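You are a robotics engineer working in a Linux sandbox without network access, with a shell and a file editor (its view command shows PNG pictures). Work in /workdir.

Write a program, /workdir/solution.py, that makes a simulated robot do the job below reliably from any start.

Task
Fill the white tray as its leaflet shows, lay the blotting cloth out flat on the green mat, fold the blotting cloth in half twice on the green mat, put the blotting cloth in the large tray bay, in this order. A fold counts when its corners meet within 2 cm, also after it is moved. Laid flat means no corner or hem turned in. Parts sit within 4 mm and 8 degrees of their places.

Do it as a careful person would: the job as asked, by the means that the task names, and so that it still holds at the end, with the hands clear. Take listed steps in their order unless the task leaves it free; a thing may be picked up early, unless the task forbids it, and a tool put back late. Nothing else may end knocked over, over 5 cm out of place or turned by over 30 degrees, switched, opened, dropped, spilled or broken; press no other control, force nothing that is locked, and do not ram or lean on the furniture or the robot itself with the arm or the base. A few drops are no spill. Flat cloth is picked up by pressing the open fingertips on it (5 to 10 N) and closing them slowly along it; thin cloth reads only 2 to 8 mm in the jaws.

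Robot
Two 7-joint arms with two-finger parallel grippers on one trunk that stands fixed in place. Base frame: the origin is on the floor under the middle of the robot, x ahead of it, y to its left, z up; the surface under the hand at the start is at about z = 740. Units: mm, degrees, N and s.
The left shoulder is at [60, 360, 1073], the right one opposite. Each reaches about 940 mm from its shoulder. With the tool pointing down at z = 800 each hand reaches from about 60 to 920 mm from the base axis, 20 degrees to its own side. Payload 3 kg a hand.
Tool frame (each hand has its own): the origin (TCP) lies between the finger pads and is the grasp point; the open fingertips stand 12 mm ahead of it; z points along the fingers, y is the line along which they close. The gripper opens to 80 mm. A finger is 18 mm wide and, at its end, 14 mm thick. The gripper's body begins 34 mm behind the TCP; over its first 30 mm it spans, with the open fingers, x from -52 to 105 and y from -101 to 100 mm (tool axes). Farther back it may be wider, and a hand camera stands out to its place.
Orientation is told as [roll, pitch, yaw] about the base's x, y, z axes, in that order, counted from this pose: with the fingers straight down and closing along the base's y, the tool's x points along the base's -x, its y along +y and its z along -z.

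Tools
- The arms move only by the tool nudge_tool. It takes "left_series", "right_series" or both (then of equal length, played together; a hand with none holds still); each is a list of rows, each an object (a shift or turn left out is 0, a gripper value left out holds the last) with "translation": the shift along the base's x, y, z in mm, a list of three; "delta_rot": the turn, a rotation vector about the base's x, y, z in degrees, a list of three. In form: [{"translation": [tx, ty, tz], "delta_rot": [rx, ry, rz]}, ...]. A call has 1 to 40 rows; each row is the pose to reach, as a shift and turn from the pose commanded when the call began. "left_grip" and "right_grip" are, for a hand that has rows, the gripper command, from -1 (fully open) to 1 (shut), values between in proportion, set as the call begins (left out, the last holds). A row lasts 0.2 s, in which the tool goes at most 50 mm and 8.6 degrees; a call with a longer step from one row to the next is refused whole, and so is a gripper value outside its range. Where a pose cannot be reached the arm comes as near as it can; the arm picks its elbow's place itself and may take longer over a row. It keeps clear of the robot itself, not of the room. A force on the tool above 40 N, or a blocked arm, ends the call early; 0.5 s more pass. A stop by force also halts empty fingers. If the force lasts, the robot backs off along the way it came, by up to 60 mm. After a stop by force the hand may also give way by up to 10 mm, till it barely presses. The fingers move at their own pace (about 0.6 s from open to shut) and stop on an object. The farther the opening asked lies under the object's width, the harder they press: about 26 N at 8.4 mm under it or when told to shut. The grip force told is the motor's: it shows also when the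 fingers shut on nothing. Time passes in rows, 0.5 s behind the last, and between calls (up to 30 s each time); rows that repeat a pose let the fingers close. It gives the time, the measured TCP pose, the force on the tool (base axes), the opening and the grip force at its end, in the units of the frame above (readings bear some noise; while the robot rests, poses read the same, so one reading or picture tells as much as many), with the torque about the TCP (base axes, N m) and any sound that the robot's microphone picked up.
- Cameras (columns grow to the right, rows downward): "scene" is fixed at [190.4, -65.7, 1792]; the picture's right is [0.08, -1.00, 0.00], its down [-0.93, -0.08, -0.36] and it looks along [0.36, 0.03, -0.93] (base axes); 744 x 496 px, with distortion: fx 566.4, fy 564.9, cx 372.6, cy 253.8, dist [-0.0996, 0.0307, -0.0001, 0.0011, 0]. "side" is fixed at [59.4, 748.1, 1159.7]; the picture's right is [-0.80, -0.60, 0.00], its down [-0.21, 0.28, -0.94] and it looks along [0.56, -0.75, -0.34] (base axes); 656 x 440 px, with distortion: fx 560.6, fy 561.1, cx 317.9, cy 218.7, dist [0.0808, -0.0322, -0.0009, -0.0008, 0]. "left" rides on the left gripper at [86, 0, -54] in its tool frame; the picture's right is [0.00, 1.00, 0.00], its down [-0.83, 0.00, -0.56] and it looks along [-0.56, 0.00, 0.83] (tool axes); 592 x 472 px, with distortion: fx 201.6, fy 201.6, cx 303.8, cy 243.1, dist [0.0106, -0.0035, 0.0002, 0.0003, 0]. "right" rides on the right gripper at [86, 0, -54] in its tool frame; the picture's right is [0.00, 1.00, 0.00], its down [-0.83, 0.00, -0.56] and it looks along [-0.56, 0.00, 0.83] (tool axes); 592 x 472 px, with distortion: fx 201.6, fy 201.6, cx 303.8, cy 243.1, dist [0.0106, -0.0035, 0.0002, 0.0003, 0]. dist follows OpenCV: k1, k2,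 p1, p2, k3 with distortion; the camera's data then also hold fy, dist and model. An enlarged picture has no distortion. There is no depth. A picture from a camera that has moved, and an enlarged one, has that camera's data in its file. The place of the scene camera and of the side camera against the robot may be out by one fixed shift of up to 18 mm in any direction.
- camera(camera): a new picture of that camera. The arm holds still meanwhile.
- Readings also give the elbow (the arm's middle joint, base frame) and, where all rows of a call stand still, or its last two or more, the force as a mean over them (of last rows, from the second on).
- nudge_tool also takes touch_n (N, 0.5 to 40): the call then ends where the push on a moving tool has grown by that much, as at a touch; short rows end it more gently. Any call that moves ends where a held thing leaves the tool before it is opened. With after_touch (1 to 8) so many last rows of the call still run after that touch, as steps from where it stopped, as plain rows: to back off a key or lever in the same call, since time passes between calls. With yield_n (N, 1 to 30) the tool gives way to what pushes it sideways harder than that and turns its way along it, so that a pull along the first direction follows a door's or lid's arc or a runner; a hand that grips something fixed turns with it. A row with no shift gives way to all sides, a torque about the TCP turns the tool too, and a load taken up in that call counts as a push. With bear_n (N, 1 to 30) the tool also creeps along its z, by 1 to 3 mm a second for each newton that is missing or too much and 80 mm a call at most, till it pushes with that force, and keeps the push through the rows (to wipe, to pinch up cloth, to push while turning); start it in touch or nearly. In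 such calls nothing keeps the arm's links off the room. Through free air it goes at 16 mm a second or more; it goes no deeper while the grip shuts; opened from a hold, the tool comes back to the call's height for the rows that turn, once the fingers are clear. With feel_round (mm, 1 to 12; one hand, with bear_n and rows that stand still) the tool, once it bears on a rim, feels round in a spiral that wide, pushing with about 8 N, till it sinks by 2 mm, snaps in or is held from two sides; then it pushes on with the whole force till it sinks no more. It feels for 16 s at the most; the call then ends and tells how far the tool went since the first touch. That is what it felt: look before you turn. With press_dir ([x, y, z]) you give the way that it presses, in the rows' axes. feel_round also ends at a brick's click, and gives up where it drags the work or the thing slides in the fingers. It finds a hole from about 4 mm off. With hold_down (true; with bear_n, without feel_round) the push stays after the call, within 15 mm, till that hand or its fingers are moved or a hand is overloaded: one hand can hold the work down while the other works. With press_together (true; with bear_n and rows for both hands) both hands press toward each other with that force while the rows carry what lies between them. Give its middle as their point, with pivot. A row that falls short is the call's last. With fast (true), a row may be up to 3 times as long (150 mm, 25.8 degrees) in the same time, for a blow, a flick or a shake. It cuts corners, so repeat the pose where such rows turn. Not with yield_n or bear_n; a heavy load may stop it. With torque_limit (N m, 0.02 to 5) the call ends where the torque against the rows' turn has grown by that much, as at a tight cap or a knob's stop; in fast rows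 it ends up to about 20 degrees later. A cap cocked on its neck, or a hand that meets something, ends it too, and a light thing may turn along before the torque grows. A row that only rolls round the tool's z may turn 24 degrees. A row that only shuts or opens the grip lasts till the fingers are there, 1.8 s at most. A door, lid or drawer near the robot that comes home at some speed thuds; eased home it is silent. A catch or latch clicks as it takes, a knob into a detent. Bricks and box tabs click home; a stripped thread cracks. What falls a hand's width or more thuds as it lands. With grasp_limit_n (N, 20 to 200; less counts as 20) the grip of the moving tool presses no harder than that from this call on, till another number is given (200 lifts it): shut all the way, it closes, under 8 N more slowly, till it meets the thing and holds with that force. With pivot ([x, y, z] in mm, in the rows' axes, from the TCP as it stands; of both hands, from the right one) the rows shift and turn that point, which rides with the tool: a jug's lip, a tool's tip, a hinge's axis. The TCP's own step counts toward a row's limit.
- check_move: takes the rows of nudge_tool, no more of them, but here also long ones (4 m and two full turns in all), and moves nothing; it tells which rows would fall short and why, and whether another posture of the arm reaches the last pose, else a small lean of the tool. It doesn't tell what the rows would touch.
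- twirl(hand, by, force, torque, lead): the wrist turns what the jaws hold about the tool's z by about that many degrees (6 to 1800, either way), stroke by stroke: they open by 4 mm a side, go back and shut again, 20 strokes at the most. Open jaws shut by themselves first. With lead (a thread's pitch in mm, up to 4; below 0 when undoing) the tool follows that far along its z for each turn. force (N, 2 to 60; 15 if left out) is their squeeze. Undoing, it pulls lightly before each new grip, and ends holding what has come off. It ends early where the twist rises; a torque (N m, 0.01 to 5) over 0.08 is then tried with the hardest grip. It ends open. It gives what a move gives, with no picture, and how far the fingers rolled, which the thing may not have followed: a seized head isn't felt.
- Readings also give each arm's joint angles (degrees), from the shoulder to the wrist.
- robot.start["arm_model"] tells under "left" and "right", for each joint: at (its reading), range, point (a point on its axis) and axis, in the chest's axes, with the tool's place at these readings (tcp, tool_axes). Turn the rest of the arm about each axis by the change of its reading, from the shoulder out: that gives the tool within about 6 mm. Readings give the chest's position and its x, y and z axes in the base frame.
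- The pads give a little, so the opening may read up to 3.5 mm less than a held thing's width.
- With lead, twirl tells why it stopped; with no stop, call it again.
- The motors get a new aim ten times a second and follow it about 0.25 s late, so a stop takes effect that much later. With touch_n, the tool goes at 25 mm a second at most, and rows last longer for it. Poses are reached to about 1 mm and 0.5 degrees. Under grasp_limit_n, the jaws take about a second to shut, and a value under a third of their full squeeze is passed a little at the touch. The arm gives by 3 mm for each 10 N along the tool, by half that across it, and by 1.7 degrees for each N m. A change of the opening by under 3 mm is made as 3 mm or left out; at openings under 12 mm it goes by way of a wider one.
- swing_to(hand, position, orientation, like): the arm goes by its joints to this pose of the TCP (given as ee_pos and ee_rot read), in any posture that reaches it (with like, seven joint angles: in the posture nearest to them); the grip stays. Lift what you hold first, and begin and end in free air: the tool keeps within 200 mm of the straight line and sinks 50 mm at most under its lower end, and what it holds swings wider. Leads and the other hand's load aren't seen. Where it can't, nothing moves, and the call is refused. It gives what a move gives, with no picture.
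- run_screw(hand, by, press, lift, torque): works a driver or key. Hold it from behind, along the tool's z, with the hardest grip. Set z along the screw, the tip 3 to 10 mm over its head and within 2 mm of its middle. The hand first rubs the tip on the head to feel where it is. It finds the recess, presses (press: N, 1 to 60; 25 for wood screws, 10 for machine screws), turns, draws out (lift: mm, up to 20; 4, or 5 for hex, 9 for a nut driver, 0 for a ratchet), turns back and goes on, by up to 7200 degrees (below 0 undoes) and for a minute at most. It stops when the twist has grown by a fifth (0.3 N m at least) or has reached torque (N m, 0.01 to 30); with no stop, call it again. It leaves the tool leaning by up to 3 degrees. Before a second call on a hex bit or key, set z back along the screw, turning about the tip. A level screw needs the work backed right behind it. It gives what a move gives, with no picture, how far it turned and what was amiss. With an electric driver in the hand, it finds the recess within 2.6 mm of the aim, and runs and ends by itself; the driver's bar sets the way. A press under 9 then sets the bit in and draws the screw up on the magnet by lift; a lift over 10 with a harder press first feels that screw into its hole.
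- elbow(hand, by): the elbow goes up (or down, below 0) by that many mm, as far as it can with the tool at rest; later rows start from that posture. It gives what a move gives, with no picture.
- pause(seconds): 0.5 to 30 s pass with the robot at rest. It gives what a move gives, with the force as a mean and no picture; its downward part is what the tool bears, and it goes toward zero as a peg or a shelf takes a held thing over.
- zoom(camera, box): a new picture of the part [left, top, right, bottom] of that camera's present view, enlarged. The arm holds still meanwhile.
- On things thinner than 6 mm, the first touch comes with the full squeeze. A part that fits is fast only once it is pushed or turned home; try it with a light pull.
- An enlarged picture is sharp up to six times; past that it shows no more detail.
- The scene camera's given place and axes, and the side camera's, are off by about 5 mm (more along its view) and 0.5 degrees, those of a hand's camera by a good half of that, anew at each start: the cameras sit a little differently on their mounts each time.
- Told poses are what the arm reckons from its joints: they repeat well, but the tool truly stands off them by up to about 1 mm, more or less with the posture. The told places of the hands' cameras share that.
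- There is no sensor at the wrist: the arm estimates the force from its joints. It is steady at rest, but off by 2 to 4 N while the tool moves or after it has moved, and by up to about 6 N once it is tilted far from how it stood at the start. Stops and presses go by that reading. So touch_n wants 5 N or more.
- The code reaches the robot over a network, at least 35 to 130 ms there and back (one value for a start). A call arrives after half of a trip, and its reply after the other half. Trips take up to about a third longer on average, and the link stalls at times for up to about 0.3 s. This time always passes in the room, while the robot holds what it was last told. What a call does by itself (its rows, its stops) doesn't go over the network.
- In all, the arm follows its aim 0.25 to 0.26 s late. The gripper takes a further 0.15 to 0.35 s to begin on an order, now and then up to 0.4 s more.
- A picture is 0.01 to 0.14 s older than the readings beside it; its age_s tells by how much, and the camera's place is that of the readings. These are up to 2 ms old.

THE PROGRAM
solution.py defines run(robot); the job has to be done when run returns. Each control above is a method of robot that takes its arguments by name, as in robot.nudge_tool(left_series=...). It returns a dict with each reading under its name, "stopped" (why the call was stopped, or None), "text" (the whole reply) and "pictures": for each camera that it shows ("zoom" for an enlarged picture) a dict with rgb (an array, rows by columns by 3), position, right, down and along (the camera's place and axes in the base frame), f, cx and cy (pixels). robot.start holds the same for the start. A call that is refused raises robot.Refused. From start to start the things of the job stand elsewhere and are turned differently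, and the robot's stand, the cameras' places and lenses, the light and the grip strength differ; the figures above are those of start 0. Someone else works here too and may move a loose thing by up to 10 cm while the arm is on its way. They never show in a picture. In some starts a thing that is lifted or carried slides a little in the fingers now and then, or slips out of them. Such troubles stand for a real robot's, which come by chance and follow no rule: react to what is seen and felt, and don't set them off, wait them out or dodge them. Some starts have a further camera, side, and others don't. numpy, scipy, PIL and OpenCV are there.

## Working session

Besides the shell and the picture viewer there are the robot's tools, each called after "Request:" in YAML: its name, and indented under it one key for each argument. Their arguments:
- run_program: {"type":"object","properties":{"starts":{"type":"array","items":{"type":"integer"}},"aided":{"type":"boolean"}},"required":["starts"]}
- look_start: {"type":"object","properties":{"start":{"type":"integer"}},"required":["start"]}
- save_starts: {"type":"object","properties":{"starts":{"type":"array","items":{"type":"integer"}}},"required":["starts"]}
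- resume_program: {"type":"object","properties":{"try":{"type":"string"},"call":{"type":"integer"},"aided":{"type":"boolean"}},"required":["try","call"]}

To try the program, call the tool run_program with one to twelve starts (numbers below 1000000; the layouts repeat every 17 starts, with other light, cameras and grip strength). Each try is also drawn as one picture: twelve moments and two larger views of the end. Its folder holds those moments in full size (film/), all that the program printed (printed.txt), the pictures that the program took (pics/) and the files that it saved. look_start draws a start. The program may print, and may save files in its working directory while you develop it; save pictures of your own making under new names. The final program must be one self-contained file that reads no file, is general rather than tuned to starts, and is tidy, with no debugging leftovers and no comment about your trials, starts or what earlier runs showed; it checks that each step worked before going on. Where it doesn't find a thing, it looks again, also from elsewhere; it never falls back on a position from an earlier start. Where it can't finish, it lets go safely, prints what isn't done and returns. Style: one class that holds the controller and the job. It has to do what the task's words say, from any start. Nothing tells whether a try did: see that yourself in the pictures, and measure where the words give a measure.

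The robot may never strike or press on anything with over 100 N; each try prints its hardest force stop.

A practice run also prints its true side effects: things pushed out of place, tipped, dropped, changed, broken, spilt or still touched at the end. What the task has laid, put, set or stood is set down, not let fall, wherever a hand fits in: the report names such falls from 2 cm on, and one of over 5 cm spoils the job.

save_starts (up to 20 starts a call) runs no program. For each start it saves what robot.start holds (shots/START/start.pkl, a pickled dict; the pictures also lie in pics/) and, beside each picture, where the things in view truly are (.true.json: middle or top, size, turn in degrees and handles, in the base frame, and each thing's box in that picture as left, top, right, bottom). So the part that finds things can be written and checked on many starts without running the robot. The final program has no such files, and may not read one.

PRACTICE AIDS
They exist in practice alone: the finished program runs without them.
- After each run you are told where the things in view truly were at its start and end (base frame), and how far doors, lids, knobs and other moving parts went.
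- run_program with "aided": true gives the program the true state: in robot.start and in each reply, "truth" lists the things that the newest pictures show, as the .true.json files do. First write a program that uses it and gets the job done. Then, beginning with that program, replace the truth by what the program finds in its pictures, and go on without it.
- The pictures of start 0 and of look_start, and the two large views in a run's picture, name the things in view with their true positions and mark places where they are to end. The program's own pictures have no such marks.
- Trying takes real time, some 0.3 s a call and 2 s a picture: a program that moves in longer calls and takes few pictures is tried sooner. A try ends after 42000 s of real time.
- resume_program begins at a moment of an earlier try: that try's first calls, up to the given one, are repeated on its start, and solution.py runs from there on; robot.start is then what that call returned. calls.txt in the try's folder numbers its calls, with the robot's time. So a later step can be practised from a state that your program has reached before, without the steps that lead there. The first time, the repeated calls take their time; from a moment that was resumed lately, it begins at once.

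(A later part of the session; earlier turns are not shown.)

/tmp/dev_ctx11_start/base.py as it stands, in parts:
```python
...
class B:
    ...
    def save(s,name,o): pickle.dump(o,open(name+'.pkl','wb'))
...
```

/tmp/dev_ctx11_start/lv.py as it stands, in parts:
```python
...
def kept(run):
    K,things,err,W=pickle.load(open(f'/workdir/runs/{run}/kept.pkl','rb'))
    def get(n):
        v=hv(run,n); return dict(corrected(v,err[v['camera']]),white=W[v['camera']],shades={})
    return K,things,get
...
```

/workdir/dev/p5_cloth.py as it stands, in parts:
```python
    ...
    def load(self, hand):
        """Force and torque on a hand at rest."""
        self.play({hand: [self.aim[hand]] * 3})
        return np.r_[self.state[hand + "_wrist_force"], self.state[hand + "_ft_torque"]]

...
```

```bash
cd /workdir; cat dev/p4_look.py dev/p6_parts.py
```

```text
    # ---------------------------------------------------------------- looking

    def view(self, camera, picture):
        """A picture with its camera's place, corrected as far as that is known."""
        rgb = picture["rgb"].astype(np.float32)
        view = corrected({
            "camera": camera, "rgb": rgb, "white": self.white.get(camera, np.full(3, rgb.mean())),
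            "hidden": np.zeros(rgb.shape[:2], bool), "shades": {},
            "told": (np.array(picture["position"]), np.c_[picture["right"], picture["down"], picture["along"]]),
            "mount": self.pose(camera)[1] if camera in HANDS else np.eye(3),
            "lens": np.zeros(5) if picture.get("dist") is None else picture["dist"],
            "focal": np.array([picture["f"], picture.get("fy") or picture["f"]]),
            "centre": np.array([picture["cx"], picture["cy"]])}, self.errors[camera])
        if camera not in HANDS:
            return view
        boxes, pose = gripper_boxes(self.width(camera)), self.pose(camera)
        finger = np.array([corner for box in boxes[:3] for corner in product(*box.T)])
        view["hidden"][int(project(view, carry(pose, boxes[3, 1] * [1, 0, 1]))[1]):] = True
        return hiding(view, [carry(pose, finger * [1, side, 1]) for side in (1, -1)])

    def look(self, camera):
        return self.view(camera, self.robot.camera(camera=camera)["pictures"][camera])

    def zoom(self, middle, half, tiles=1):
        """Enlarged scene pictures that together show the bench within half of the middle."""
        scene = self.view("scene", self.overview)
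        size = np.array(scene["rgb"].shape[1::-1])
        corners = project(scene, at_height(middle, BENCH) + rectangle(*np.multiply(half, [2, 2]), 10, step=50)[:, :3])
        low, high = corners.min(axis=0).clip(0, size - 40), corners.max(axis=0).clip(40, size)
        views, part = [], (high - low) / tiles
        for place in product(range(tiles), repeat=2):
            box = np.r_[(low + part * place - 4).clip(0), (low + part * place + part + 4).clip(0, size)]
            reply = self.robot.zoom(camera="scene", box=box.astype(int).tolist())
            views.append(self.view("scene", reply["pictures"]["zoom"]))
        return views

    def look_from(self, hand, point, yaw=0.0):
        """A picture from a hand whose fingertips stand at that point."""
        self.park([other(hand)])
        self.travel({hand: self.tips(hand, point, yaw)}, opening=80)
        return self.look(hand)

    def look_at(self, point):
        hand = "left" if point[1] > -20 else "right"
        return self.look_from(hand, at_height(point, BENCH + 170) - [60, 0, 0])

    def calibrate(self):
        """Find mat and tray, and from views of both work out how each camera sits and tints."""
        for aside in (290, 170, 420, 290):
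            self.park()
            self.errors = {camera: np.zeros(6) for camera in self.errors}
            self.overview = self.robot.camera(camera="scene")["pictures"]["scene"]
            scene = [self.view("scene", self.overview)]
            told = search(scene, "mat", np.array([550, -200, BENCH]), (280, 550), range(-4, 5))[1]
            told = fit(scene, "mat", told, (12, 6, 3, 2), leeway=(20, 0, 0))[0]
            middle, views = np.array([np.clip(told[0] - 20, 450, 560), told[1], BENCH]), []
            for hand, y, yaws in (("left", aside + 20, (0, -90, -170)), ("right", 130, (0, 170, 90)), ("right", -120, (90,))):
                views += [self.look_from(hand, middle + [0, y, 228], yaw) for yaw in yaws]
            self.park()
            mat = fit(views[3:], "mat", search(views[3:4], "mat", at_height(told, BENCH), 50, range(-2, 3))[1])
            self.errors["scene"][:3] = mat[0] - told
            beside = mat[0] + [-20, aside, 0]
            views += self.zoom(mat[0], 240) + self.zoom(beside, 250)
            errors, poses = fit_cameras(views, {"mat": mat}, self.errors)
            chosen = views[0], views[3], views[-1]
            poses["tray"] = max((search([corrected(view, errors[view["camera"]])], "tray", beside, 160, range(0, 360, 2))
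                                 for view in chosen), key=lambda found: found[0])[1]
            errors, poses = fit_cameras(views, poses, errors)
            chosen = [corrected(view, errors[view["camera"]]) for view in chosen]
            if all(agreement([view], "tray", poses["tray"]) > 0.68 for view in chosen):
                floor = carry(poses["tray"], rectangle(100, 100, TRAY_FLOOR, BAY)[:, :3])
                for view in chosen:
                    colours = sample(view["rgb"], project(view, floor)[None])[0]
                    self.white[view["camera"]] = np.nanmedian(colours, axis=0) * BENCH_TO_TRAY
                self.errors, self.things, self.tray_home = errors, poses, poses["tray"]
                return
        raise Unfinished("the mat and the tray were not found")

    def may_lie(self, thing, points):
        """Where a thing is to be sought: the leaflet behind the tray, all else in front of the leaflet."""
        ahead = local(self.things["mat"], points)
        if thing == "tray":
            return ahead[..., 0] < 250
        if thing == "leaflet":
            return (ahead[..., 0] > 170) & (ahead[..., 1] > 250) & (beyond_tray(self.things["tray"], points) > 15)
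        return local(self.things["leaflet"], points)[..., 0] < 10

    def sightings(self, thing):
        """Ever wider looks for a thing, each giving its pose or None."""
        known, allowed = self.things.get(thing), partial(self.may_lie, thing)
        level = [0, 0, 8 * (thing == "brush")]
        if known is not None:
            yield find(self.scene, thing, known[0], 25, heading(known[1][:, 0]))
        if thing != "cup":
            yield find(self.scene, thing, carry(self.things["mat"], WORK_MIDDLE) + level, WORK_HALF, allowed=allowed)
        if known is not None:
            yield find([self.look_at(known[0])], thing, known[0], 25)
        for spot in carry(self.things["mat"], [[170, 570, 0], [170, 330, 0], [0, 500, 0], [50, 100, 0]]):
            yield find([self.look_at(spot)], thing, spot + level, 200, allowed=allowed)

    def survey(self, *names):
        """Take new pictures of the bench and find these things anew."""
        self.park()
        self.scene = self.zoom(carry(self.things["mat"], WORK_MIDDLE), WORK_HALF, tiles=2)
        for thing in names:
            pose = next((pose for pose in self.sightings(thing) if pose is not None), None)
            if pose is None:
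                raise Unfinished(f"the {thing} was not found")
            self.remember(thing, pose)

    def remember(self, thing, pose):
        """Note a thing's pose; what has been put in the tray goes with it."""
        tray = self.things["tray"]
        if thing == "tray":
            if norm(pose[0] - tray[0]) > 15:
                self.tray_home = pose
            for part in self.filled:
                self.things[part] = chain(pose, chain(inverse(tray), self.things[part]))
        if thing in ("tray", "plate", "cup"):
            raised = thing != "tray" and beyond_tray(tray, pose[0]) == 0
            pose = placed(*pose[0][:2], heading(pose[1][:, 0]), BENCH + TRAY_FLOOR * raised)
        self.things[thing] = pose

    def still_there(self, view, thing):
        """Take a thing's pose from a hand's view; False if it is not where it was thought to be."""
        before = self.things[thing]
        if thing == "tray":
            cloth = cv2.dilate((shade(view, "teal") > 0.35).astype(np.uint8), np.ones((3, 3), np.uint8))
            view = hiding(view, [carry(self.things[part], SOLIDS[part]) for part in ("plate", "cup")])
            view["hidden"] |= cloth > 0
        pose = fit([view], thing, before, leeway=(0.3 * (thing == "tray"), 0, 0))
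        if thing in ("plate", "cup") and agreement([view], thing, pose) < 0.62:
            pose = fit([view], thing, pose, (8, 5, 2.5, 1.5), leeway=(4, 6, 6) if thing == "plate" else (3, 0, 0))
        if agreement([view], thing, pose) < 0.42:
            pose = find([view], thing, before[0], 125, heading(before[1][:, 0]), partial(self.may_lie, thing))
            if pose is None:
                raise Unfinished(f"the {thing} was lost from sight")
        self.remember(thing, pose)
        return norm((pose[0] - before[0])[:2]) < 7

    def measure_brush(self):
        """The brush may rest on other things: views from two sides give its height and slope."""
        pose = self.things["brush"]
        hand = "left" if pose[0][1] > -20 else "right"
        side = 1 if hand == "left" else -1
        foot = at_height(carry(pose, [-25, 0, 0]), BENCH)
        aside = 140 * side * (side * pose[1][0, 0] * pose[1][1, 0] > 0.2)
        views = [self.look_from(hand, foot + [-60, aside, 100]), self.look_from(hand, foot + [-15, 0, 140], -90 * side)]
        for reaches in ((14, 8, 4, 2), (4, 2, 1.5)):
            pose = tip_first(views, fit(views + self.scene, "brush", pose, reaches, leeway=(12, 0, 6)))
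        if sum(agreement([view], "brush", pose) for view in views) < 0.75:
            raise Unfinished("the brush was lost from sight")
        self.things["brush"] = pose

    def see_cloth(self, middle=None):
        """The cloth's outline, sought near the middle if one is given and else on the whole bench."""
        self.park()
        outline = None if middle is None else cloth_outline(self.zoom(middle, 210), middle, 260)
        if outline is None or np.abs(outline - middle).max() > 200:
            self.survey("tray")
            middle = carry(self.things["mat"], WORK_MIDDLE)
            outline = cloth_outline(self.scene, middle, WORK_HALF)
        for spot in carry(self.things["mat"], [[0, 550, 0], [0, 0, 0], [0, 280, 0]]):
            if outline is None:
                outline = cloth_outline([self.look_at(spot)], spot, 260)
        if outline is None:
            raise Unfinished("the cloth was not found")
        self.cloth = outline
        return outline

    def corners(self, outline):
        """An outline's corners: near left, near right, far right, far left."""
        ways = np.array([[-1, 1, 0], [-1, -1, 0], [1, -1, 0], [1, 1, 0]]) @ self.things["mat"][1].T
        return [outline[np.argmax(outline @ way)] + way * 0.7 for way in ways]

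    def edge_point(self, point, outward):
        """Where a finger's width of the cloth ends, going outward along a line through the point."""
        offsets = self.cloth - point
        return point + outward * (offsets[np.abs(offsets @ np.cross(UP, outward)) < 10] @ outward).max()

    def cloth_rim(self, view):
        """How strongly a view shows cloth just inside and just outside the outline last seen."""
        outline = self.cloth + UP
        inward = np.cross(UP, np.roll(outline, -8, axis=0) - np.roll(outline, 8, axis=0))
        inward /= np.linalg.norm(inward, axis=1, keepdims=True) + 1e-9
        return (sample(shade(view, "teal"), project(view, outline + k * inward)[None])[0] for k in (6, -6))

    def check_cloth(self, view):
        """Make sure that the cloth's edges are where they were: those near a hand, or else those seen from above."""
        inside, outside = self.cloth_rim(view)
        near = np.isfinite(inside - outside) & (np.linalg.norm((self.cloth - view["place"])[:, :2], axis=1) < 100)
        if near.any() and ((inside - outside)[near] > 0.15).mean() > 0.6:
            return
        inside, outside = self.cloth_rim(self.zoom(self.cloth.mean(axis=0), 210)[0])
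        print('rim', round(((inside > 0.5) & (outside < 0.5)).mean(), 2), round((outside > 0.5).mean(), 2))
        if ((inside > 0.5) & (outside < 0.5)).mean() < 0.15 or (outside > 0.5).mean() > 0.03:
            raise Unfinished("the cloth has been moved")

    # ---------------------------------------------------------------- planning grasps

    def obstacles(self, *but):
        return np.vstack([carry(pose, SOLIDS[name]) for name, pose in self.things.items()
                          if name in SOLIDS and name not in but])

    @staticmethod
    def room(pose, opening, points):
        """The gripper's clearance at a pose and on its way down to it."""
        gaps = [clearance((pose[0] + UP * rise, pose[1]), opening, points) for rise in (0, 20)]
        return min(gaps + [lowest(pose, opening)[1] - BENCH - 12])

    def strain(self, hand, pose):
        """What it costs the arm to hold a pose; infinite where it can't."""
        if not self.reaches(hand, pose):
            return np.inf
        yaw, lean = yaw_and_lean(pose[1])
        return (0.1 * norm(lean) + 0.05 * max(0, abs(self.roll(hand, pose[0], yaw)) - 90)
                + 0.1 * max(0, 15 - self.spare_reach(hand, pose)))

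    def grasps(self, thing):
        """Ways to take a part, each as its cost, the gripper's pose and the part's pose in the gripper."""
        pose = self.things[thing]
        offsets, spins, rolls = {
            "plate": ((0, -10, 10, -18, 18), (0, 180), (0,)),
            "cup": ((0,), range(0, 360, 15), (0,)),
            "brush": (range(-50, 41, 10), (0, 180), (0, -4, 4, -8, 8, -12, 12, -18, 18))}[thing]
        for offset, spin, pitch, roll in product(offsets, spins, (0, -8, 8, -16, 16, -24, 24), rolls):
            yaw = heading(pose[1][:, 0]) + spin
            rot = tool_rot(yaw, (pitch * toward(yaw) + roll * toward(yaw + 90))[:2])
            if thing == "brush":
                tcp = carry(pose, [offset, 0, 0]) - (TIP - 7) * rot[:, 2]
                shallow = max(0.0, BENCH - 0.7 - lowest((tcp, rot), 12)[0])
                tcp, axis = tcp - shallow * rot[:, 2], pose[1][:, 0]
                across = unit(np.cross(axis, rot[:, 2]))
                part = pose[0], np.c_[axis, across, np.cross(axis, across)]
                cost = 0.004 * (offset - 5) ** 2 + 0.2 * abs(roll) + 2 * shallow if shallow < 4 else np.inf
            else:
                point = carry(pose, [offset, 0, 8.5 if thing == "plate" else 24])
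                tcp = point - TIP * rot[:, 2]
                tcp = tcp + UP * (point[2] - lowest((tcp, rot), 0)[0])
                part = pose if thing == "plate" else placed(*pose[0][:2], yaw, pose[0][2])
                cost = 0.2 * abs(offset)
            if cost < np.inf:
                yield cost + 0.1 * abs(pitch), (tcp, rot), chain(inverse((tcp, rot)), part)

    def places(self, thing):
        """The poses in which a part sits in the tray as the leaflet shows."""
        spins = {"plate": (0, 180), "cup": range(0, 360, 15), "brush": (0,)}[thing]
        return [chain(self.things["tray"], (np.array(PLACES[thing]), turn(UP * spin))) for spin in spins]

    def spare_places(self, thing):
        """Free spots on the mat, to put a part down for a while."""
        spots = carry(self.things["mat"], list(product((-80, 0, 80), (80, 20, -40, -100), [4.5 * (thing == "brush")])))
        free = [spot for spot in spots if np.linalg.norm((self.obstacles(thing) - spot)[:, :2], axis=1).min() > 110]
        return [(spot, turn(UP * yaw)) for spot in free[:4] for yaw in range(0, 360, 45)]

    def plan(self, thing, places):
        """The best hand, gripper pose, hold and place (by its number) to move a part; None if there is none."""
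        points, picks, best = self.obstacles(thing), [], (np.inf, None)
        for cost, pose, held in self.grasps(thing):
            costs = {hand: cost + self.strain(hand, pose) for hand in HANDS}
            if min(costs.values()) == np.inf:
                continue
            gap = min(self.room(pose, JAWS[thing][1], points), clearance(pose, JAWS[thing][0], points))
            if gap > 0.5:
                picks += [(costs[hand] + max(0, 6 - gap), hand, pose, held) for hand in HANDS]
        for cost, hand, pose, held in sorted(picks, key=lambda pick: pick[0]):
            for number, place in enumerate(places):
                end = chain(place, inverse(held))
                total = cost + self.strain(hand, end) + 0.004 * norm(turn_vector(end[1] @ pose[1].T))
                if total < best[0] and (gap := self.room((end[0] + UP * 3, end[1]), JAWS[thing][2], points)) > 0.5:
                    total += max(0, 3 - gap)
                    best = min(best, (total, (hand, pose, held, number)), key=lambda option: option[0])
        return best[1]

    # ---------------------------------------------------------------- moving parts

    def hover(self, hand, thing, pose, opening, height):
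        """Stand over a pose at a thing and look; returns the pose set right by what the hand sees."""
        fixed = chain(inverse(self.things[thing]), pose)
        self.park([other(hand)])
        self.travel({hand: (at_height(pose[0], BENCH + height), pose[1])}, opening=opening)
        if not self.still_there(self.look(hand), thing):
            raise Unfinished(f"the {thing} has been moved")
        return pose if thing == "brush" else chain(self.things[thing], fixed)

    def lower(self, hand, pose):
        """Go down to a pose, gently at the end; returns how far short of it something stopped the hand."""
        if self.move({hand: [(at_height(pose[0], self.aim[hand][0][2]), pose[1]), (pose[0] + UP * 14, pose[1])]}, 14):
            self.move({hand: pose}, 4, touch_n=7)
        return self.pose(hand)[0][2] - pose[0][2]

    def holds(self, hand, thing):
        return -5 < self.width(hand) - JAWS[thing][0] < 3.5

    def carry_part(self, hand, thing, held, goal):
        """Carry a part to a pose of the gripper, as low as the things in the way allow."""
        start, points = self.aim[hand], self.obstacles(thing)
        low, high = SOLIDS[thing].min(axis=0) - 10, SOLIDS[thing].max(axis=0) + [10, 10, 100]
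        shares = np.linspace(0, 1, 17)
        for rise, late in product((0, 15, 35, 60, 110), (1, 2.5)):
            ends = [(at_height(point, max(start[0][2], goal[0][2]) + rise), rot) for point, rot in (start, goal)]
            path = [(a[0], b[1]) for a, b in zip(self.between(hand, *ends, ease(shares)),
                                                 self.between(hand, *ends, ease(shares) ** late))]
            inside = (local(chain(pose, held), points) for pose in path[3:])
            if (all(clearance(pose, JAWS[thing][0], points) > 8 for pose in path[3:])
                    and not any(((low < near) & (near < high)).all(axis=1).any() for near in inside)):
                break
        short = norm(goal[0] - start[0]) < 10 and norm(turn_vector(goal[1] @ start[1].T)) < 5
        if not self.move({hand: goal if short else path + [goal]}, 30) or not self.holds(hand, thing):
            raise Unfinished(f"the {thing} left the fingers")

    def line_up(self, hand, thing, held, places, number):
        """Lift a part and bring it over its place; returns the gripper's pose for setting it down."""
        self.shift([hand], UP * 32, 8)
        for height in (30, 30, 110, 30, 110, 30):
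            goal = chain(places(thing)[number], inverse(held))
            self.carry_part(hand, thing, held, (goal[0] + UP * height, goal[1]))
            self.things[thing] = chain(self.pose(hand), held)
            with suppress(Unfinished):
                if places != self.places or self.still_there(self.look(hand), "tray") and height == 30:
                    return chain(places(thing)[number], inverse(held))
        raise Unfinished("the tray was lost from sight")

    def move_part(self, thing, places):
        """Take a part and set it down at one of its places. Returns False if no grasp can do that."""
        plan = self.plan(thing, places(thing))
        if plan is None:
            return False
        hand, pose, held, number = plan
        pose = self.hover(hand, thing, pose, JAWS[thing][1], 85 if thing == "cup" else 60)
        if self.lower(hand, pose) > 3:
            raise Unfinished(f"something lies in the way to the {thing}")
        self.grip([hand], 0)
        try:
            if not self.holds(hand, thing):
                raise Unfinished(f"the {thing} was not caught")
            pose = self.line_up(hand, thing, held, places, number)
        finally:
            self.grip([hand], 0)
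            if self.holds(hand, thing):
                self.lower(hand, (pose[0] + UP * (thing == "plate"), pose[1]))
            self.things[thing] = chain(pose, held)
            self.grip([hand], max(JAWS[thing][2], self.width(hand) + 6), 3)
            self.shift([hand], UP * 45, 12)
        return True

    def rake(self, thing, pull, spots, opening):
        """Draw a thing along, the fingertips behind it at the best of the spots (point, distance, cost)."""
        points, others, options = self.obstacles(), self.obstacles(thing, "leaflet"), []
        for (spot, distance, cost), hand, pitch, gap in product(spots, HANDS, range(0, 25, 4), (11, 13, 16, 20)):
            rot = tool_rot(heading(-pull), -pull[:2] * pitch)
            tcp = spot - pull * gap - TIP * rot[:, 2]
            pose = tcp + UP * (spot[2] - lowest((tcp, rot), opening)[0]), rot
            by = pull * (gap - 9 + max(12, distance))
            room = min(self.room(pose, opening, points), clearance((pose[0] + by, rot), opening, others))
            if room > 0.3:
                options.append((cost + self.strain(hand, pose) + 2 * max(0, 4 - room), hand, pose, by))
        cost, hand, pose, by = min(options, key=lambda option: option[0], default=(np.inf,) * 4)
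        if cost == np.inf:
            return False
        if self.lower(hand, self.hover(hand, thing, pose, opening, 60)) > 3:
            raise Unfinished(f"the fingers did not get behind the {thing}")
        self.shift([hand], by, 4)
        self.shift([hand], -pull * 3 + UP * 45, 12)
        return True

    def shift_rest(self):
        """Draw the brush rest a little toward the robot, once only. Returns whether it did."""
        if self.rest_shifted:
            return False
        rest = self.things["rest"]
        pull = rest[1][:, 1] * -np.sign(rest[1][:, 1] @ self.things["leaflet"][1][:, 0])
        self.rest_shifted = self.rake("rest", pull, [(rest[0] - pull * 15 + UP * 12, 38, 0)], 80)
        return self.rest_shifted

    def draw_out(self, thing):
        """Make room for the gripper's body between a part and the leaflet. Returns False if that can't be done."""
        pose, leaflet = self.things[thing], self.things["leaflet"]
        pull = -leaflet[1][:, 0]
        if thing != "brush":
            behind = pose[0] - pull * ((pose[0] - carry(pose, SOLIDS[thing])) @ pull).max()
            return self.rake(thing, pull, [(behind + UP * 8, 84 + local(leaflet, pose[0])[0], 0)], 30)
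        others, spots, least = local(leaflet, self.obstacles("brush", "leaflet")), [], np.inf
        for s in range(-50, 51, 5):
            spot = carry(pose, [s, 0, 0])
            swept = line((s - 14 if s > 0 else -85, 0, 0), (85 if s > 0 else s + 14, 0, 0))[:, :3]
            ahead, beside, _ = (local(leaflet, carry(pose, swept))[:, None] - others).T
            free = ahead[(np.abs(beside) < 6) & (ahead > 0)].min(initial=200) - 26
            wanted = 74 + local(leaflet, spot)[0]
            least = min(least, wanted - free)
            spots.append((spot - pull * 4.5 - UP * min(6.0, spot[2] - BENCH - 1.5), min(wanted, free),
                          0.03 * abs(s) + 0.3 * max(0, wanted - free)))
        return least > 18 and self.shift_rest() or self.rake("brush", pull, spots, 0) or self.shift_rest()

    def brush_over_plate(self):
        """Heights over the bench of those points of the brush that lie within the plate's outline."""
        brush = local(self.things["plate"], carry(self.things["brush"], SOLIDS["brush"]))
        return brush[(np.abs(brush[:, :2]) < [42, 27]).all(axis=1), 2]

    def misplaced(self, thing):
        """Whether a part, as last seen, is off its place in the tray."""
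        point, rot = chain(inverse(self.things["tray"]), self.things[thing])
        angle = {"plate": wrap(heading(rot[:, 0]), 180), "cup": 0, "brush": heading(rot[:, 0])}[thing]
        return norm((point - PLACES[thing])[:2]) > 2.8 or abs(angle) > 5

    def fetch(self, thing):
        """One step toward getting a part into the tray."""
        if thing == "plate" and len(self.brush_over_plate()):
            self.measure_brush()
            if (self.brush_over_plate() > 16).any():
                if self.move_part("brush", self.spare_places) or self.draw_out("brush"):
                    return
                raise Unfinished("no way to take the brush off the plate was found")
        if thing == "brush":
            self.measure_brush()
        on_mat = (np.abs(local(self.things["mat"], self.things[thing][0])[:2]) < 130).all()
        if not (self.move_part(thing, self.places) or not on_mat and self.move_part(thing, self.spare_places)
                or self.draw_out(thing)):
            raise Unfinished(f"no way to take the {thing} was found")

    def make_room(self):
        """Slide the tray a little where it leaves too little room for the work; True if it did."""
        tray, home, mat = self.things["tray"], self.tray_home, self.things["mat"]
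        loose = np.vstack([self.obstacles("tray", *self.filled), self.cloth])[::3]
        rim = rectangle(*TRAY_SIZE, 0, step=400)[:, :3]
        pinches = self.line_grasp(*self.cloth_edge(), PINCH / 2 + HEM).values()

        def cost(pose):
            free = local(mat, carry(pose, rim))[:, 1].min() + MAT_SIZE[1] / 2
            gap = beyond_tray(pose, loose).min()
            room = min(clearance(pinch, PINCH, carry(pose, FULL_TRAY)) for pinch in pinches)
            shift, spin = norm(pose[0] - tray[0]), norm(turn_vector(pose[1] @ tray[1].T))
            return (max(0, 318 - free) + 2 * max(0, 18 - gap) + 4 * max(0, 7 - room)
                    + 0.1 * shift + 0.3 * spin + 5 * (shift + spin > 0))

        goals = [(home[0] + [dx, dy, 0], turn(UP * spin) @ home[1]) for dx in (0, -12, -24, 12)
                 for dy in range(-44, 45, 4) for spin in range(-20, 21, 5) if np.hypot(dx, dy) < 45]
        goal, options = min([tray] + goals, key=cost), []
        if goal is tray:
            return False
        for (u, v, yaw), spin, hand in product(((0, 153, 0), (100, 60, 90), (-100, 60, 90)), (0, 180), HANDS):
            hold = np.array([u, v, TIP + 6.5]), tool_rot(yaw + spin)
            start, end = chain(tray, hold), chain(goal, hold)
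            options.append((self.strain(hand, start) + self.strain(hand, end) - 0.05 * norm(end[0] - start[0])
                            + max(0, 5 - self.room(start, 24, self.obstacles("tray"))), hand, hold))
        _, hand, hold = min(options, key=lambda option: option[0])
        if self.lower(hand, self.hover(hand, "tray", chain(tray, hold), 24, 70)) > 3:
            raise Unfinished("the fingers did not get over the tray's wall")
        self.grip([hand], 0)
        self.move({hand: chain(goal, hold)}, 6)
        self.grip([hand], 24, 3)
        self.shift([hand], UP * 45, 15)
        self.remember("tray", goal)
        self.tray_home = home
        return True

    def fill_tray(self):
        """Bring each part to its place, looking at the bench again after every move."""
        self.filled = []
        self.survey("tray", "leaflet", "rest", *PLACES)
        for thing in PLACES:
            for _ in range(12):
                if not self.misplaced(thing):
                    break
                self.attempt(self.fetch, thing)
                self.survey("tray", "leaflet", "rest", *(part for part in PLACES if part not in self.filled))
            else:
                raise Unfinished(f"the {thing} is not in its place")
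            self.filled.append(thing)
```

```bash
cd /workdir; cat dev/p1_shapes.py dev/p3_vision.py
```

```text
def placed(x, y, yaw, z=BENCH):
    """The pose of a thing that stands level."""
    return np.array([x, y, z], float), turn(UP * yaw)


def carry(pose, points):
    """Points of a thing's own frame, in the base frame."""
    return np.asarray(points, float) @ pose[1].T + pose[0]


def local(pose, points):
    return (np.asarray(points, float) - pose[0]) @ pose[1]


def chain(a, b):
    """Pose b, given in the frame of pose a, in the base frame."""
    return carry(a, b[0]), a[1] @ b[1]


def inverse(pose):
    return -pose[0] @ pose[1], pose[1].T


def line(a, b, step=4.0):
    """Points along a line, each followed by the line's direction."""
    a, b = np.array(a, float), np.array(b, float)
    count = max(2, int(round(norm(b - a) / step)) + 1)
    return np.c_[np.linspace(a, b, count), np.tile(unit(b - a), (count, 1))]


def rectangle(length, width, z, centre=(0.0, 0.0), step=4.0, trim=0.0):
    """A level rectangle, run round anticlockwise."""
    corners = np.array([[-1, -1, 0], [1, -1, 0], [1, 1, 0], [-1, 1, 0]]) * [length / 2, width / 2, 0]
    corners = corners + [*centre, z]
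    sides = zip(corners, np.roll(corners, -1, axis=0))
    return np.vstack([line(a + trim * unit(b - a), b - trim * unit(b - a), step) for a, b in sides])


def circle(radius, z, centre=(0.0, 0.0), count=40):
    angle = np.arange(count) * 2 * np.pi / count
    c, s = np.cos(angle), np.sin(angle)
    return np.c_[centre[0] + radius * c, centre[1] + radius * s, 0 * c + z, -s, c, 0 * c]


def hull_points(*outlines):
    return np.vstack(outlines)[:, :3]


# The things in their own frames (origin in the middle of the underside).
TRAY_SIZE, TRAY_FLOOR, TRAY_WALL = (204.0, 310.0), 4.0, 13.7
POCKET, RING, BAY, BAY_SIZE = (-40.0, -84.0), (58.0, -84.0), (0.0, 54.0), (196.0, 194.0)
PLACES = {"plate": (*POCKET, TRAY_FLOOR), "cup": (*RING, TRAY_FLOOR), "brush": (0.0, -134.5, 22.8)}
MAT_SIZE = (390.0, 400.0)
WORK_MIDDLE, WORK_HALF = (90.0, 250.0, 0.0), (320.0, 480.0)   # the bench's working area, from the mat
LEAFLET_SLOPE = 0.565
SOLIDS = {
    "tray": hull_points(
        rectangle(204, 310, TRAY_WALL), rectangle(196, 302, TRAY_WALL),
        rectangle(196, 4, TRAY_WALL, (0, -45)), rectangle(98, 68, 8.5, POCKET), circle(30, 10.5, RING),
        *(rectangle(8, 25, z, (u, -134.5)) for u in (-60, 35) for z in (15, 25))),
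    "plate": hull_points(*(rectangle(85, 55, z) for z in (1, 8, 15)), rectangle(55, 28, 15)),
    "cup": hull_points(*(circle(22.5 + z / 20, z) for z in (1, 10, 20, 30, 40, 50)), circle(12, 50)),
    "rest": hull_points(rectangle(115, 32, 7),
                        *(rectangle(10, 30, z, (u, 0)) for u in (-47, 47) for z in (15, 25))),
    "brush": hull_points(*(line((-85, y, z), (85, y, z)) for y, z in ((-4, 0), (4, 0), (0, 4), (0, -4)))),
    "leaflet": hull_points(*(line((z * LEAFLET_SLOPE, -210, z), (z * LEAFLET_SLOPE, 210, z), 8)
                             for z in range(0, 265, 8))),
}
FULL_TRAY = np.vstack([SOLIDS["tray"]] + [SOLIDS[part] + place for part, place in PLACES.items()])

# For each part: its width in the jaws, their opening to take it, and their opening to let it go.
JAWS = {"plate": (55, 70, 63), "cup": (49, 72, 62), "brush": (8, 20, 14)}


def beyond_tray(tray, points):
    """How far points lie outside the outline of a tray at that pose."""
    return np.linalg.norm((np.abs(local(tray, points)[..., :2]) - np.divide(TRAY_SIZE, 2)).clip(0), axis=-1)


def gripper_boxes(opening):
    """The gripper as boxes (low corner, high corner) in its tool frame, for y >= 0; fingers first."""
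    half = opening / 2
    return np.array([
        [[-9, half, -8], [9, half + 14.5, TIP]],
        [[-10, half, -24], [10, half + 21, -8]],
        [[-11, half, -36], [11, half + 26, -24]],
        [[-15, 0, -43], [15, 98, -35]],
        [[-20, 0, -113], [20, 103, -43]],
        [[-56, 0, -86], [-20, 20, -46]],
        [[20, 0, -90], [110, 14, -50]],
        [[-50, 0, -260], [50, 50, -113]]], float)


def clearance(pose, opening, points):
    """Least distance between the gripper and the points; negative where they reach into it."""
    near = local(pose, points)
    near = near[(np.abs(near[:, :2]) < 150).all(axis=1)]
    if not len(near):
        return 40.0
    near[:, 1] = np.abs(near[:, 1])
    boxes = gripper_boxes(opening)
    gaps = np.maximum(boxes[:, None, 0] - near, near - boxes[:, None, 1])
    inside = gaps.max(axis=2)
    return min(40.0, float(np.where(inside < 0, inside, np.linalg.norm(gaps.clip(0), axis=2)).min()))


def lowest(pose, opening):
    """Heights of the fingers' lowest point and of the body's."""
    boxes, up = gripper_boxes(opening), pose[1][2].copy()
    up[1] = -abs(up[1])
    heights = pose[0][2] + np.minimum(boxes[:, 0] * up, boxes[:, 1] * up).sum(axis=1)
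    return heights[0], heights[2:].min()


def flipped(edges):
    return edges * [1, 1, 1, -1, -1, -1]


def brush_side(side):
    """One flank of the brush's yellow handle, which thickens toward the tip (+x)."""
    s = np.arange(-82.0, 29.0, 3.0)
    radius = np.interp(s, [-85, -60, -30, 0, 31], [2.6, 3.3, 3.95, 4.5, 4.5])
    return np.c_[s, side * radius, 0 * s, 0 * s - side, 0 * s, 0 * s]


BENCH_TO_TRAY = np.array([0.79, 0.815, 0.835])   # colour of the bench against the tray's floor

# What each thing looks like: a shade (see below), the height of its chief edges, and its edges,
# each running with the brighter side on its left.
LOOKS = {
    "mat": ("grey", 0.0, flipped(rectangle(*MAT_SIZE, 0, step=8, trim=10))),
    "tray": ("grey", TRAY_WALL, np.vstack([
        rectangle(204, 310, TRAY_WALL, trim=6), flipped(rectangle(196, 302, TRAY_WALL, trim=6)),
        line((-92, -47, 13.5), (92, -47, 13.5)), line((92, -43, 13.5), (-92, -43, 13.5)),
        rectangle(98, 68, 8.5, POCKET, 6, 10), circle(30, 10.5, RING, 30)])),
    "plate": ("blue", 15.0, np.vstack([
        rectangle(85, 55, 15, step=2, trim=7),
        *(circle(10.3, 15, (u, v), 14) for u in (-27, 0, 27) for v in (-12.5, 12.5))])),
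    "cup": ("metal", 50.0, np.vstack([flipped(circle(23.8, 50, count=60)), circle(25.2, 50, count=20)])),
    "brush": ("yellow", 0.0, np.vstack([
        brush_side(1), brush_side(-1),
        line((-85, 1.2, 0), (-85, -1.2, 0), 0.5), line((31, -2.5, 0), (31, 2.5, 0), 1)])),
    "rest": ("brown", 7.0, rectangle(115, 32, 6, step=3, trim=4)),
    "leaflet": ("grey", 0.0, np.vstack([
        line((0, 205, 1), (0, -205, 1)),
        line((3, -210, 5), (20, -210, 35), 2), line((20, 210, 35), (3, 210, 5), 2)])),
}


def shade(view, name):
    """A picture in which one kind of surface is bright; colours count with the bench as (1, 1, 1)."""
    if name not in view["shades"]:
        r, g, b = np.moveaxis(view["rgb"] / view["white"], 2, 0)
        level = (r + g + b) / 3 + 0.08
        image = {
            "grey": lambda: np.log(level),
            "metal": lambda: np.log(level.clip(0, 1.25)),
            "blue": lambda: ((b - np.maximum(r, g)) / level * 6).clip(0, 1) * (1.05 - level).clip(0.2),
            "yellow": lambda: ((np.minimum(r, g) - b) / level.clip(0.75) - 0.2).clip(0, 0.8),
            "brown": lambda: ((r - b) / level).clip(0, 0.6),
            "teal": lambda: np.minimum((g - r - (b - g).clip(0)) / level * 3.6, (b - 0.3) / 0.55).clip(0, 1),
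        }[name]()
        image = cv2.GaussianBlur(image.astype(np.float32), (0, 0), 0.7)
        image[view["hidden"]] = np.nan
        view["shades"][name] = image
    return view["shades"][name]


def hiding(view, solids):
    """The view without what these solids, each given by points, cover in it."""
    hidden = view["hidden"].astype(np.uint8)
    for points in solids:
        cv2.fillConvexPoly(hidden, cv2.convexHull(project(view, points).clip(-4000, 4000).astype(np.int32)), 1)
    return dict(view, hidden=hidden > 0, shades={})


def corrected(view, error):
    """The view with its camera shifted and turned on its mount."""
    place, axes = view["told"]
    mount = view["mount"]
    return dict(view, place=place + mount @ error[:3], axes=turn(mount @ error[3:]) @ axes)


def project(view, points):
    """Pixels (column, row) of points in the base frame."""
    x, y, z = np.moveaxis((points - view["place"]) @ view["axes"], -1, 0)
    x, y = x / np.maximum(z, 1), y / np.maximum(z, 1)
    k1, k2, p1, p2, k3 = view["lens"]
    r = np.minimum(x * x + y * y, 4)
    gain = 1 + k1 * r + k2 * r ** 2 + k3 * r ** 3
    bent = [x * gain + 2 * p1 * x * y + p2 * (r + 2 * x * x), y * gain + p1 * (r + 2 * y * y) + 2 * p2 * x * y]
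    return np.stack(bent, -1) * view["focal"] + view["centre"]


def pixel_size(view, point):
    return max(20.0, float((point - view["place"]) @ view["axes"][:, 2])) / view["focal"][0]


def sample(image, pixels):
    pixels = pixels.astype(np.float32)
    return cv2.remap(image, pixels[..., 0], pixels[..., 1], cv2.INTER_LINEAR, borderValue=np.nan)


def top_view(views, name, middle, half, cell):
    """A shade as seen from straight above on the middle's level, and the point that each cell shows."""
    steps = [np.arange(-int(h / cell), int(h / cell) + 1) * cell for h in np.broadcast_to(half, 2)]
    grid = middle + np.stack(np.meshgrid(*steps, 0.0, indexing="ij"), -1)[:, :, 0]
    top = np.full(grid.shape[:2], np.nan, np.float32)
    for view in views:
        image, blur = shade(view, name), 0.4 * cell / pixel_size(view, middle)
        if blur > 0.6:
            image = cv2.GaussianBlur(image, (0, 0), blur)
        top = np.where(np.isnan(top), sample(image, project(view, grid)), top)
    return top, grid


def search(views, thing, middle, half, yaws, allowed=None):
    """The level pose near the middle at which a thing's edges best match the views, and its score."""
    name, height, edges = LOOKS[thing]
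    size = np.linalg.norm(edges[:, :2], axis=1).max()
    cell = 1.0 if size < 100 else 2.0
    rim = int(size / cell) + 1
    top, grid = top_view(views, name, middle + UP * height, np.add(half, rim * cell), cell)
    slope = np.nan_to_num(np.stack(np.gradient(cv2.GaussianBlur(top, (0, 0), 0.8)), -1))
    slope = (slope / (np.linalg.norm(slope, axis=2, keepdims=True) + 0.04)).astype(np.float32)
    grid, best = grid[rim:-rim, rim:-rim], (-1.0, None)
    weight = 1.0 if allowed is None else allowed(grid)
    for yaw in yaws:
        rot, pattern = turn(UP * yaw), np.zeros((2 * rim + 1, 2 * rim + 1, 2), np.float32)
        cells = np.round(edges[:, :3] @ rot.T / cell).astype(int) + rim
        np.add.at(pattern, (cells[:, 0], cells[:, 1]), np.cross(UP, edges[:, 3:] @ rot.T)[:, :2])
        scores = cv2.matchTemplate(slope, pattern, cv2.TM_CCORR) / len(edges) * weight
        peak = np.unravel_index(scores.argmax(), scores.shape)
        if scores[peak] > best[0]:
            best = float(scores[peak]), placed(*grid[peak][:2], yaw, middle[2])
    return best


def edges_seen(view, thing, pose):
    """A thing's edges in its own frame; the plate's rim shows only on the sides away from the camera."""
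    edges = LOOKS[thing][2]
    if thing != "plate":
        return edges
    rim = (np.abs(edges[:, :2]) > [42, 27]).any(axis=1)
    facing = (np.cross(edges[:, 3:], UP) * (local(pose, view["place"]) - edges[:, :3])).sum(axis=1) > 0
    return edges[~(rim & facing)]


def edge_hits(view, thing, pose, reach):
    """Where edges really lie, up to reach from their places: points, pixels, normals, pixels a mm, share seen."""
    edges = edges_seen(view, thing, pose)
    points, way = edges[:, :3], edges[:, 3:]
    pixels, ahead, left = (project(view, carry(pose, points + step)) for step in (0, way, np.cross(UP, way)))
    along = (ahead - pixels) / (np.linalg.norm(ahead - pixels, axis=1, keepdims=True) + 1e-9)
    normals = along[:, ::-1] * [1, -1]
    scale = np.abs(((left - pixels) * normals).sum(axis=1))
    limit = np.clip(reach * scale, 1.5, 60)
    steps = np.arange(-2 * int(limit.max()) - 5, 2 * int(limit.max()) + 6) / 2
    across = pixels[:, None] + steps[:, None] * normals[:, None]
    profile = sum(sample(shade(view, LOOKS[thing][0]), across + k * along[:, None]) for k in (-1, 0, 1)) / 3
    rise, steps = profile[:, 4:] - profile[:, :-4], steps[2:-2]
    within = np.abs(steps) <= limit[:, None]
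    visible = (np.isfinite(rise) | ~within).all(axis=1)
    rise = np.nan_to_num(rise)
    peak = np.where(within, rise, -1).argmax(axis=1).clip(1, len(steps) - 2)
    before, top, after = (rise[np.arange(len(rise)), peak + k] for k in (-1, 0, 1))
    offset = steps[peak] + 0.25 * (before - after) / np.minimum(before - 2 * top + after, -1e-6)
    good = visible & (top > 0.03) & (top >= np.maximum(before, after))
    return points[good], (pixels + offset[:, None] * normals)[good], normals[good], scale[good], visible.mean()


def misfit(view, pose, hits, slack):
    """How far the edges lie from their hits, in units of slack (mm), or of a pixel where that is more."""
    points, pixels, normals, scale, _ = hits
    return ((project(view, carry(pose, points)) - pixels) * normals).sum(axis=1) / np.maximum(0.8, slack * scale)


def agreement(views, thing, pose):
    """The share of a thing's visible edges that the views bear out."""
    close = seen = 0.0
    for view in views:
        hits = edge_hits(view, thing, pose, 3.0)
        close += (np.abs(misfit(view, pose, hits, 0.8)) < 1.1).sum() / len(edges_seen(view, thing, pose))
        seen += hits[-1]
    return close / max(seen, 0.35)


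def nudged(pose, by):
    """A pose shifted by x, y, z, then rolled, pitched and yawed."""
    return pose[0] + by[:3], turn(UP * by[5]) @ pose[1] @ turn([by[3], by[4], 0])


def fit(views, thing, pose, reaches=(5.0, 2.5, 1.5), leeway=(0.0, 0.0, 0.0)):
    """Fit a thing's pose to its edges in the views; leeway tells how far it may rise, roll and pitch."""
    spread, by = np.array([10, 10, *leeway, 10]) + 1e-3, np.zeros(6)
    for reach in reaches:
        hits = [edge_hits(view, thing, nudged(pose, by), reach) for view in views]
        by = spread * least_squares(
            lambda x: np.concatenate([x] + [misfit(view, nudged(pose, x * spread), hit, reach / 4)
                                            for view, hit in zip(views, hits)]),
            by / spread, loss="cauchy", max_nfev=20).x
    return nudged(pose, by)


def tip_first(views, pose):
    """The brush's pose, turned end for end if ferrule and tuft show beyond the handle's other end."""
    def contrast(pose):
        spots = carry(pose, [[(s, y, 0) for s in range(38, 78, 2)] for y in (0, -8, 8)])
        levels = np.hstack([sample(shade(view, "grey"), project(view, spots)) for view in views])
        return np.nanmean(np.append(np.abs(levels[1:] - levels[0]).min(axis=0), 0))

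    return max(pose, (carry(pose, [-54, 0, 0]), pose[1] @ turn(UP * 180)), key=contrast)


def find(views, thing, middle, half, yaw=None, allowed=None):
    """A thing's pose within half of the middle, turned about as told or any way; None if it isn't there."""
    step, period = {"tray": (3, 360), "brush": (2, 360), "cup": (360, 360), "leaflet": (1, 0)}.get(thing, (4, 180))
    if thing == "leaflet":
        yaws = range(-20, 21)
    elif yaw is None or thing == "cup":
        yaws = range(0, period, step)
    else:
        yaws = yaw + step * np.arange(-(30 // step), 30 // step + 1)
    pose = fit(views, thing, search(views, thing, middle, half, yaws, allowed)[1])
    if thing == "brush":
        pose = fit(views, thing, tip_first(views, pose))
    return pose if agreement(views, thing, pose) > 0.58 else None


def fit_cameras(views, poses, errors):
    """Fit the cameras' errors and the things' poses together, so that all views agree."""
    cameras, things = list(errors), list(poses)
    spread = np.concatenate([[15] * 3 + [0.6] * 3 if c == "scene" else [3] * 3 + [0.35] * 3 for c in cameras]
                            + [[20, 20, 3]] * len(things))
    x = np.concatenate([errors[c] for c in cameras] + [np.zeros(3)] * len(things)) / spread

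    def unpack(x):
        found = dict(zip(cameras, (x * spread)[:6 * len(cameras)].reshape(-1, 6)))
        moves = (x * spread)[6 * len(cameras):].reshape(-1, 3)
        return found, {thing: nudged(poses[thing], np.insert(by, 2, [0, 0, 0])) for thing, by in zip(things, moves)}

    def pairs(x):
        found, moved = unpack(x)
        for view in views:
            view = corrected(view, found[view["camera"]])
            yield from ((view, thing, pose) for thing, pose in moved.items())

    for reach in (12.0, 7.0, 4.0, 2.5, 1.5, 1.5):
        hits = [edge_hits(*pair, reach) for pair in pairs(x)]
        x = least_squares(
            lambda x: np.concatenate([x] + [misfit(view, pose, hit, reach / 4)
                                            for (view, _, pose), hit in zip(pairs(x), hits)]),
            x, loss="cauchy", max_nfev=12).x
    return unpack(x)


def cloth_outline(views, middle, half, height=1.0):
    """The outline of the largest cloth-coloured patch near the middle, anticlockwise; None if there is none."""
    top, grid = top_view(views, "teal", at_height(middle, BENCH + height), half, 0.7)
    mask = (cv2.GaussianBlur(np.nan_to_num(top), (0, 0), 1.2) > 0.5).astype(np.uint8)
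    mask = cv2.morphologyEx(mask, cv2.MORPH_CLOSE, np.ones((5, 5), np.uint8))
    contours = cv2.findContours(mask, cv2.RETR_EXTERNAL, cv2.CHAIN_APPROX_NONE)[0]
    cells = max(contours, key=cv2.contourArea, default=None)
    if cells is None or cv2.contourArea(cells) < 12000:
        return None
    outline = grid[cells[:, 0, 1], cells[:, 0, 0]] - UP * height
    return outline if area(outline) > 0 else outline[::-1]


def edge_shift(view, point, outward):
    """How much farther out than at that point a view shows the cloth's edge; 0 if it shows none."""
    steps = np.arange(-10, 10.5, 0.5)
    spots = point + UP + steps[:, None, None] * outward + np.arange(-6, 7, 2)[:, None] * np.cross(UP, outward)
    profile = sample(shade(view, "teal"), project(view, spots)).mean(axis=1)
    fall = np.nan_to_num(profile[:-6] - profile[6:])
    return float(np.average(steps[3:-3], weights=(fall - 0.6 * fall.max()).clip(0))) if fall.max() > 0.2 else 0.0


def corner_angle(outline, corner):
    """The angle that an outline makes at a corner, over 25 mm of both edges."""
    outline = np.roll(outline, -np.linalg.norm(outline - corner, axis=1).argmin(), axis=0)
    return abs(wrap(heading(outline[36] - outline[0]) - heading(outline[-36] - outline[0])))


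def area(outline):
    return np.cross(outline, np.roll(outline, -1, axis=0))[:, 2].sum() / 2
```

```bash
cd /workdir; cat runs/072_start2/printed.txt; head -c 300 runs/072_start2/calls.txt; echo; sed -n 40,90p runs/072_start2/calls.txt | cut -c1-260; ls runs/072_start2
```

```text
STOP ['draw_hem', 'lay_out'] t at 40 N (t S 0 0.99 1.009 [99,95,92,80] z 748.0
1 3.9 s nudge_tool
2 4.0 s camera
3 7.7 s nudge_tool
4 7.7 s camera
5 10.7 s nudge_tool
6 10.8 s camera
7 13.6 s nudge_tool
8 13.7 s camera
9 17.1 s nudge_tool
10 20.1 s nudge_tool
11 20.1 s camera
12 25.1 s nudge_tool
13 25.2 s camera
14 28.8 s nudge_tool
15 28.8 s camera
16 31.4 s nudge_tool
17 31
40 88.2 s nudge_tool
41 88.3 s zoom
42 88.4 s zoom
43 88.5 s zoom
44 88.6 s zoom
45 94.3 s nudge_tool
46 102.6 s nudge_tool
47 102.7 s camera
48 102.8 s camera
49 105.0 s nudge_tool
50 110.5 s nudge_tool
51 111.3 s nudge_tool
52 116.7 s nudge_tool
53 122.2 s nudge_tool
54 123.8 s elbow
55 131.2 s nudge_tool
56 132.6 s nudge_tool
57 134.1 s nudge_tool
58 135.6 s nudge_tool
59 137.0 s nudge_tool
60 138.3 s nudge_tool
61 143.4 s nudge_tool
62 145.6 s nudge_tool
63 147.9 s nudge_tool
64 149.0 s nudge_tool
65 150.4 s nudge_tool
66 152.4 s nudge_tool
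67 154.7 s nudge_tool
68 156.5 s nudge_tool
69 157.9 s nudge_tool
70 160.9 s nudge_tool
71 166.0 s swing_to
72 166.1 s zoom
73 169.2 s nudge_tool
74 171.6 s nudge_tool
75 174.6 s nudge_tool
76 175.9 s nudge_tool
77 179.5 s nudge_tool
78 179.5 s zoom
79 182.7 s nudge_tool
80 185.1 s nudge_tool
81 188.7 s nudge_tool
82 190.1 s nudge_tool
83 193.7 s nudge_tool
84 193.8 s zoom
85 194.0 s zoom
86 194.1 s camera
calls.txt
film
film.png
job.pkl
kept.pkl
pics
printed.txt
solution.py
```

```bash
cd /workdir; ls runs/072_start2/pics | tail -20; python3 - <<'E'
import pickle,numpy as np
k,things,e,w=pickle.load(open('runs/072_start2/kept.pkl','rb'))
print(things['mat'][0],things['tray'][0]); print(k[0][2])
E
python3 - <<'E'
from PIL import Image
import glob
fs=sorted(glob.glob('/workdir/runs/072_start2/pics/*zoom*.png'))[-4:]
print(fs)
ims=[Image.open(f).convert('RGB') for f in fs]
ims=[i.resize((400,int(400*i.size[1]/i.size[0]))) for i in ims]
W=Image.new('RGB',(1600,max(i.size[1] for i in ims)))
for k,i in enumerate(ims): W.paste(i,(400*k,0))
W.save('/tmp/a.png')
E
```

```text
052_zoom.json
052_zoom.png
053_zoom.json
053_zoom.png
054_zoom.json
054_zoom.png
059_right.json
059_right.png
060_left.json
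060_left.png
092_zoom.json
092_zoom.png
099_zoom.json
099_zoom.png
106_zoom.json
106_zoom.png
107_zoom.json
107_zoom.png
108_scene.json
108_scene.png
[ 606.25348451 -305.82417391  739.99994156] [584.03309795 -30.88229003 740.        ]
{'name': 'blotting cloth', 'centre': [586.0, -376.0, 741.0], 'corners': [[745.0, -492.0, 741.0], [691.0, -216.0, 741.0], [427.0, -271.0, 745.0], [475.0, -531.0, 741.0]], 'top_z': 748.0, 'own_corners': [[475.0, -531.0, 741.0], [745.0, -492.0, 741.0], [691.0, -216.0, 741.0], [427.0, -271.0, 745.0]], 'lies_open': 0.99}
['/workdir/runs/072_start2/pics/092_zoom.png', '/workdir/runs/072_start2/pics/099_zoom.png', '/workdir/runs/072_start2/pics/106_zoom.png', '/workdir/runs/072_start2/pics/107_zoom.png']
```

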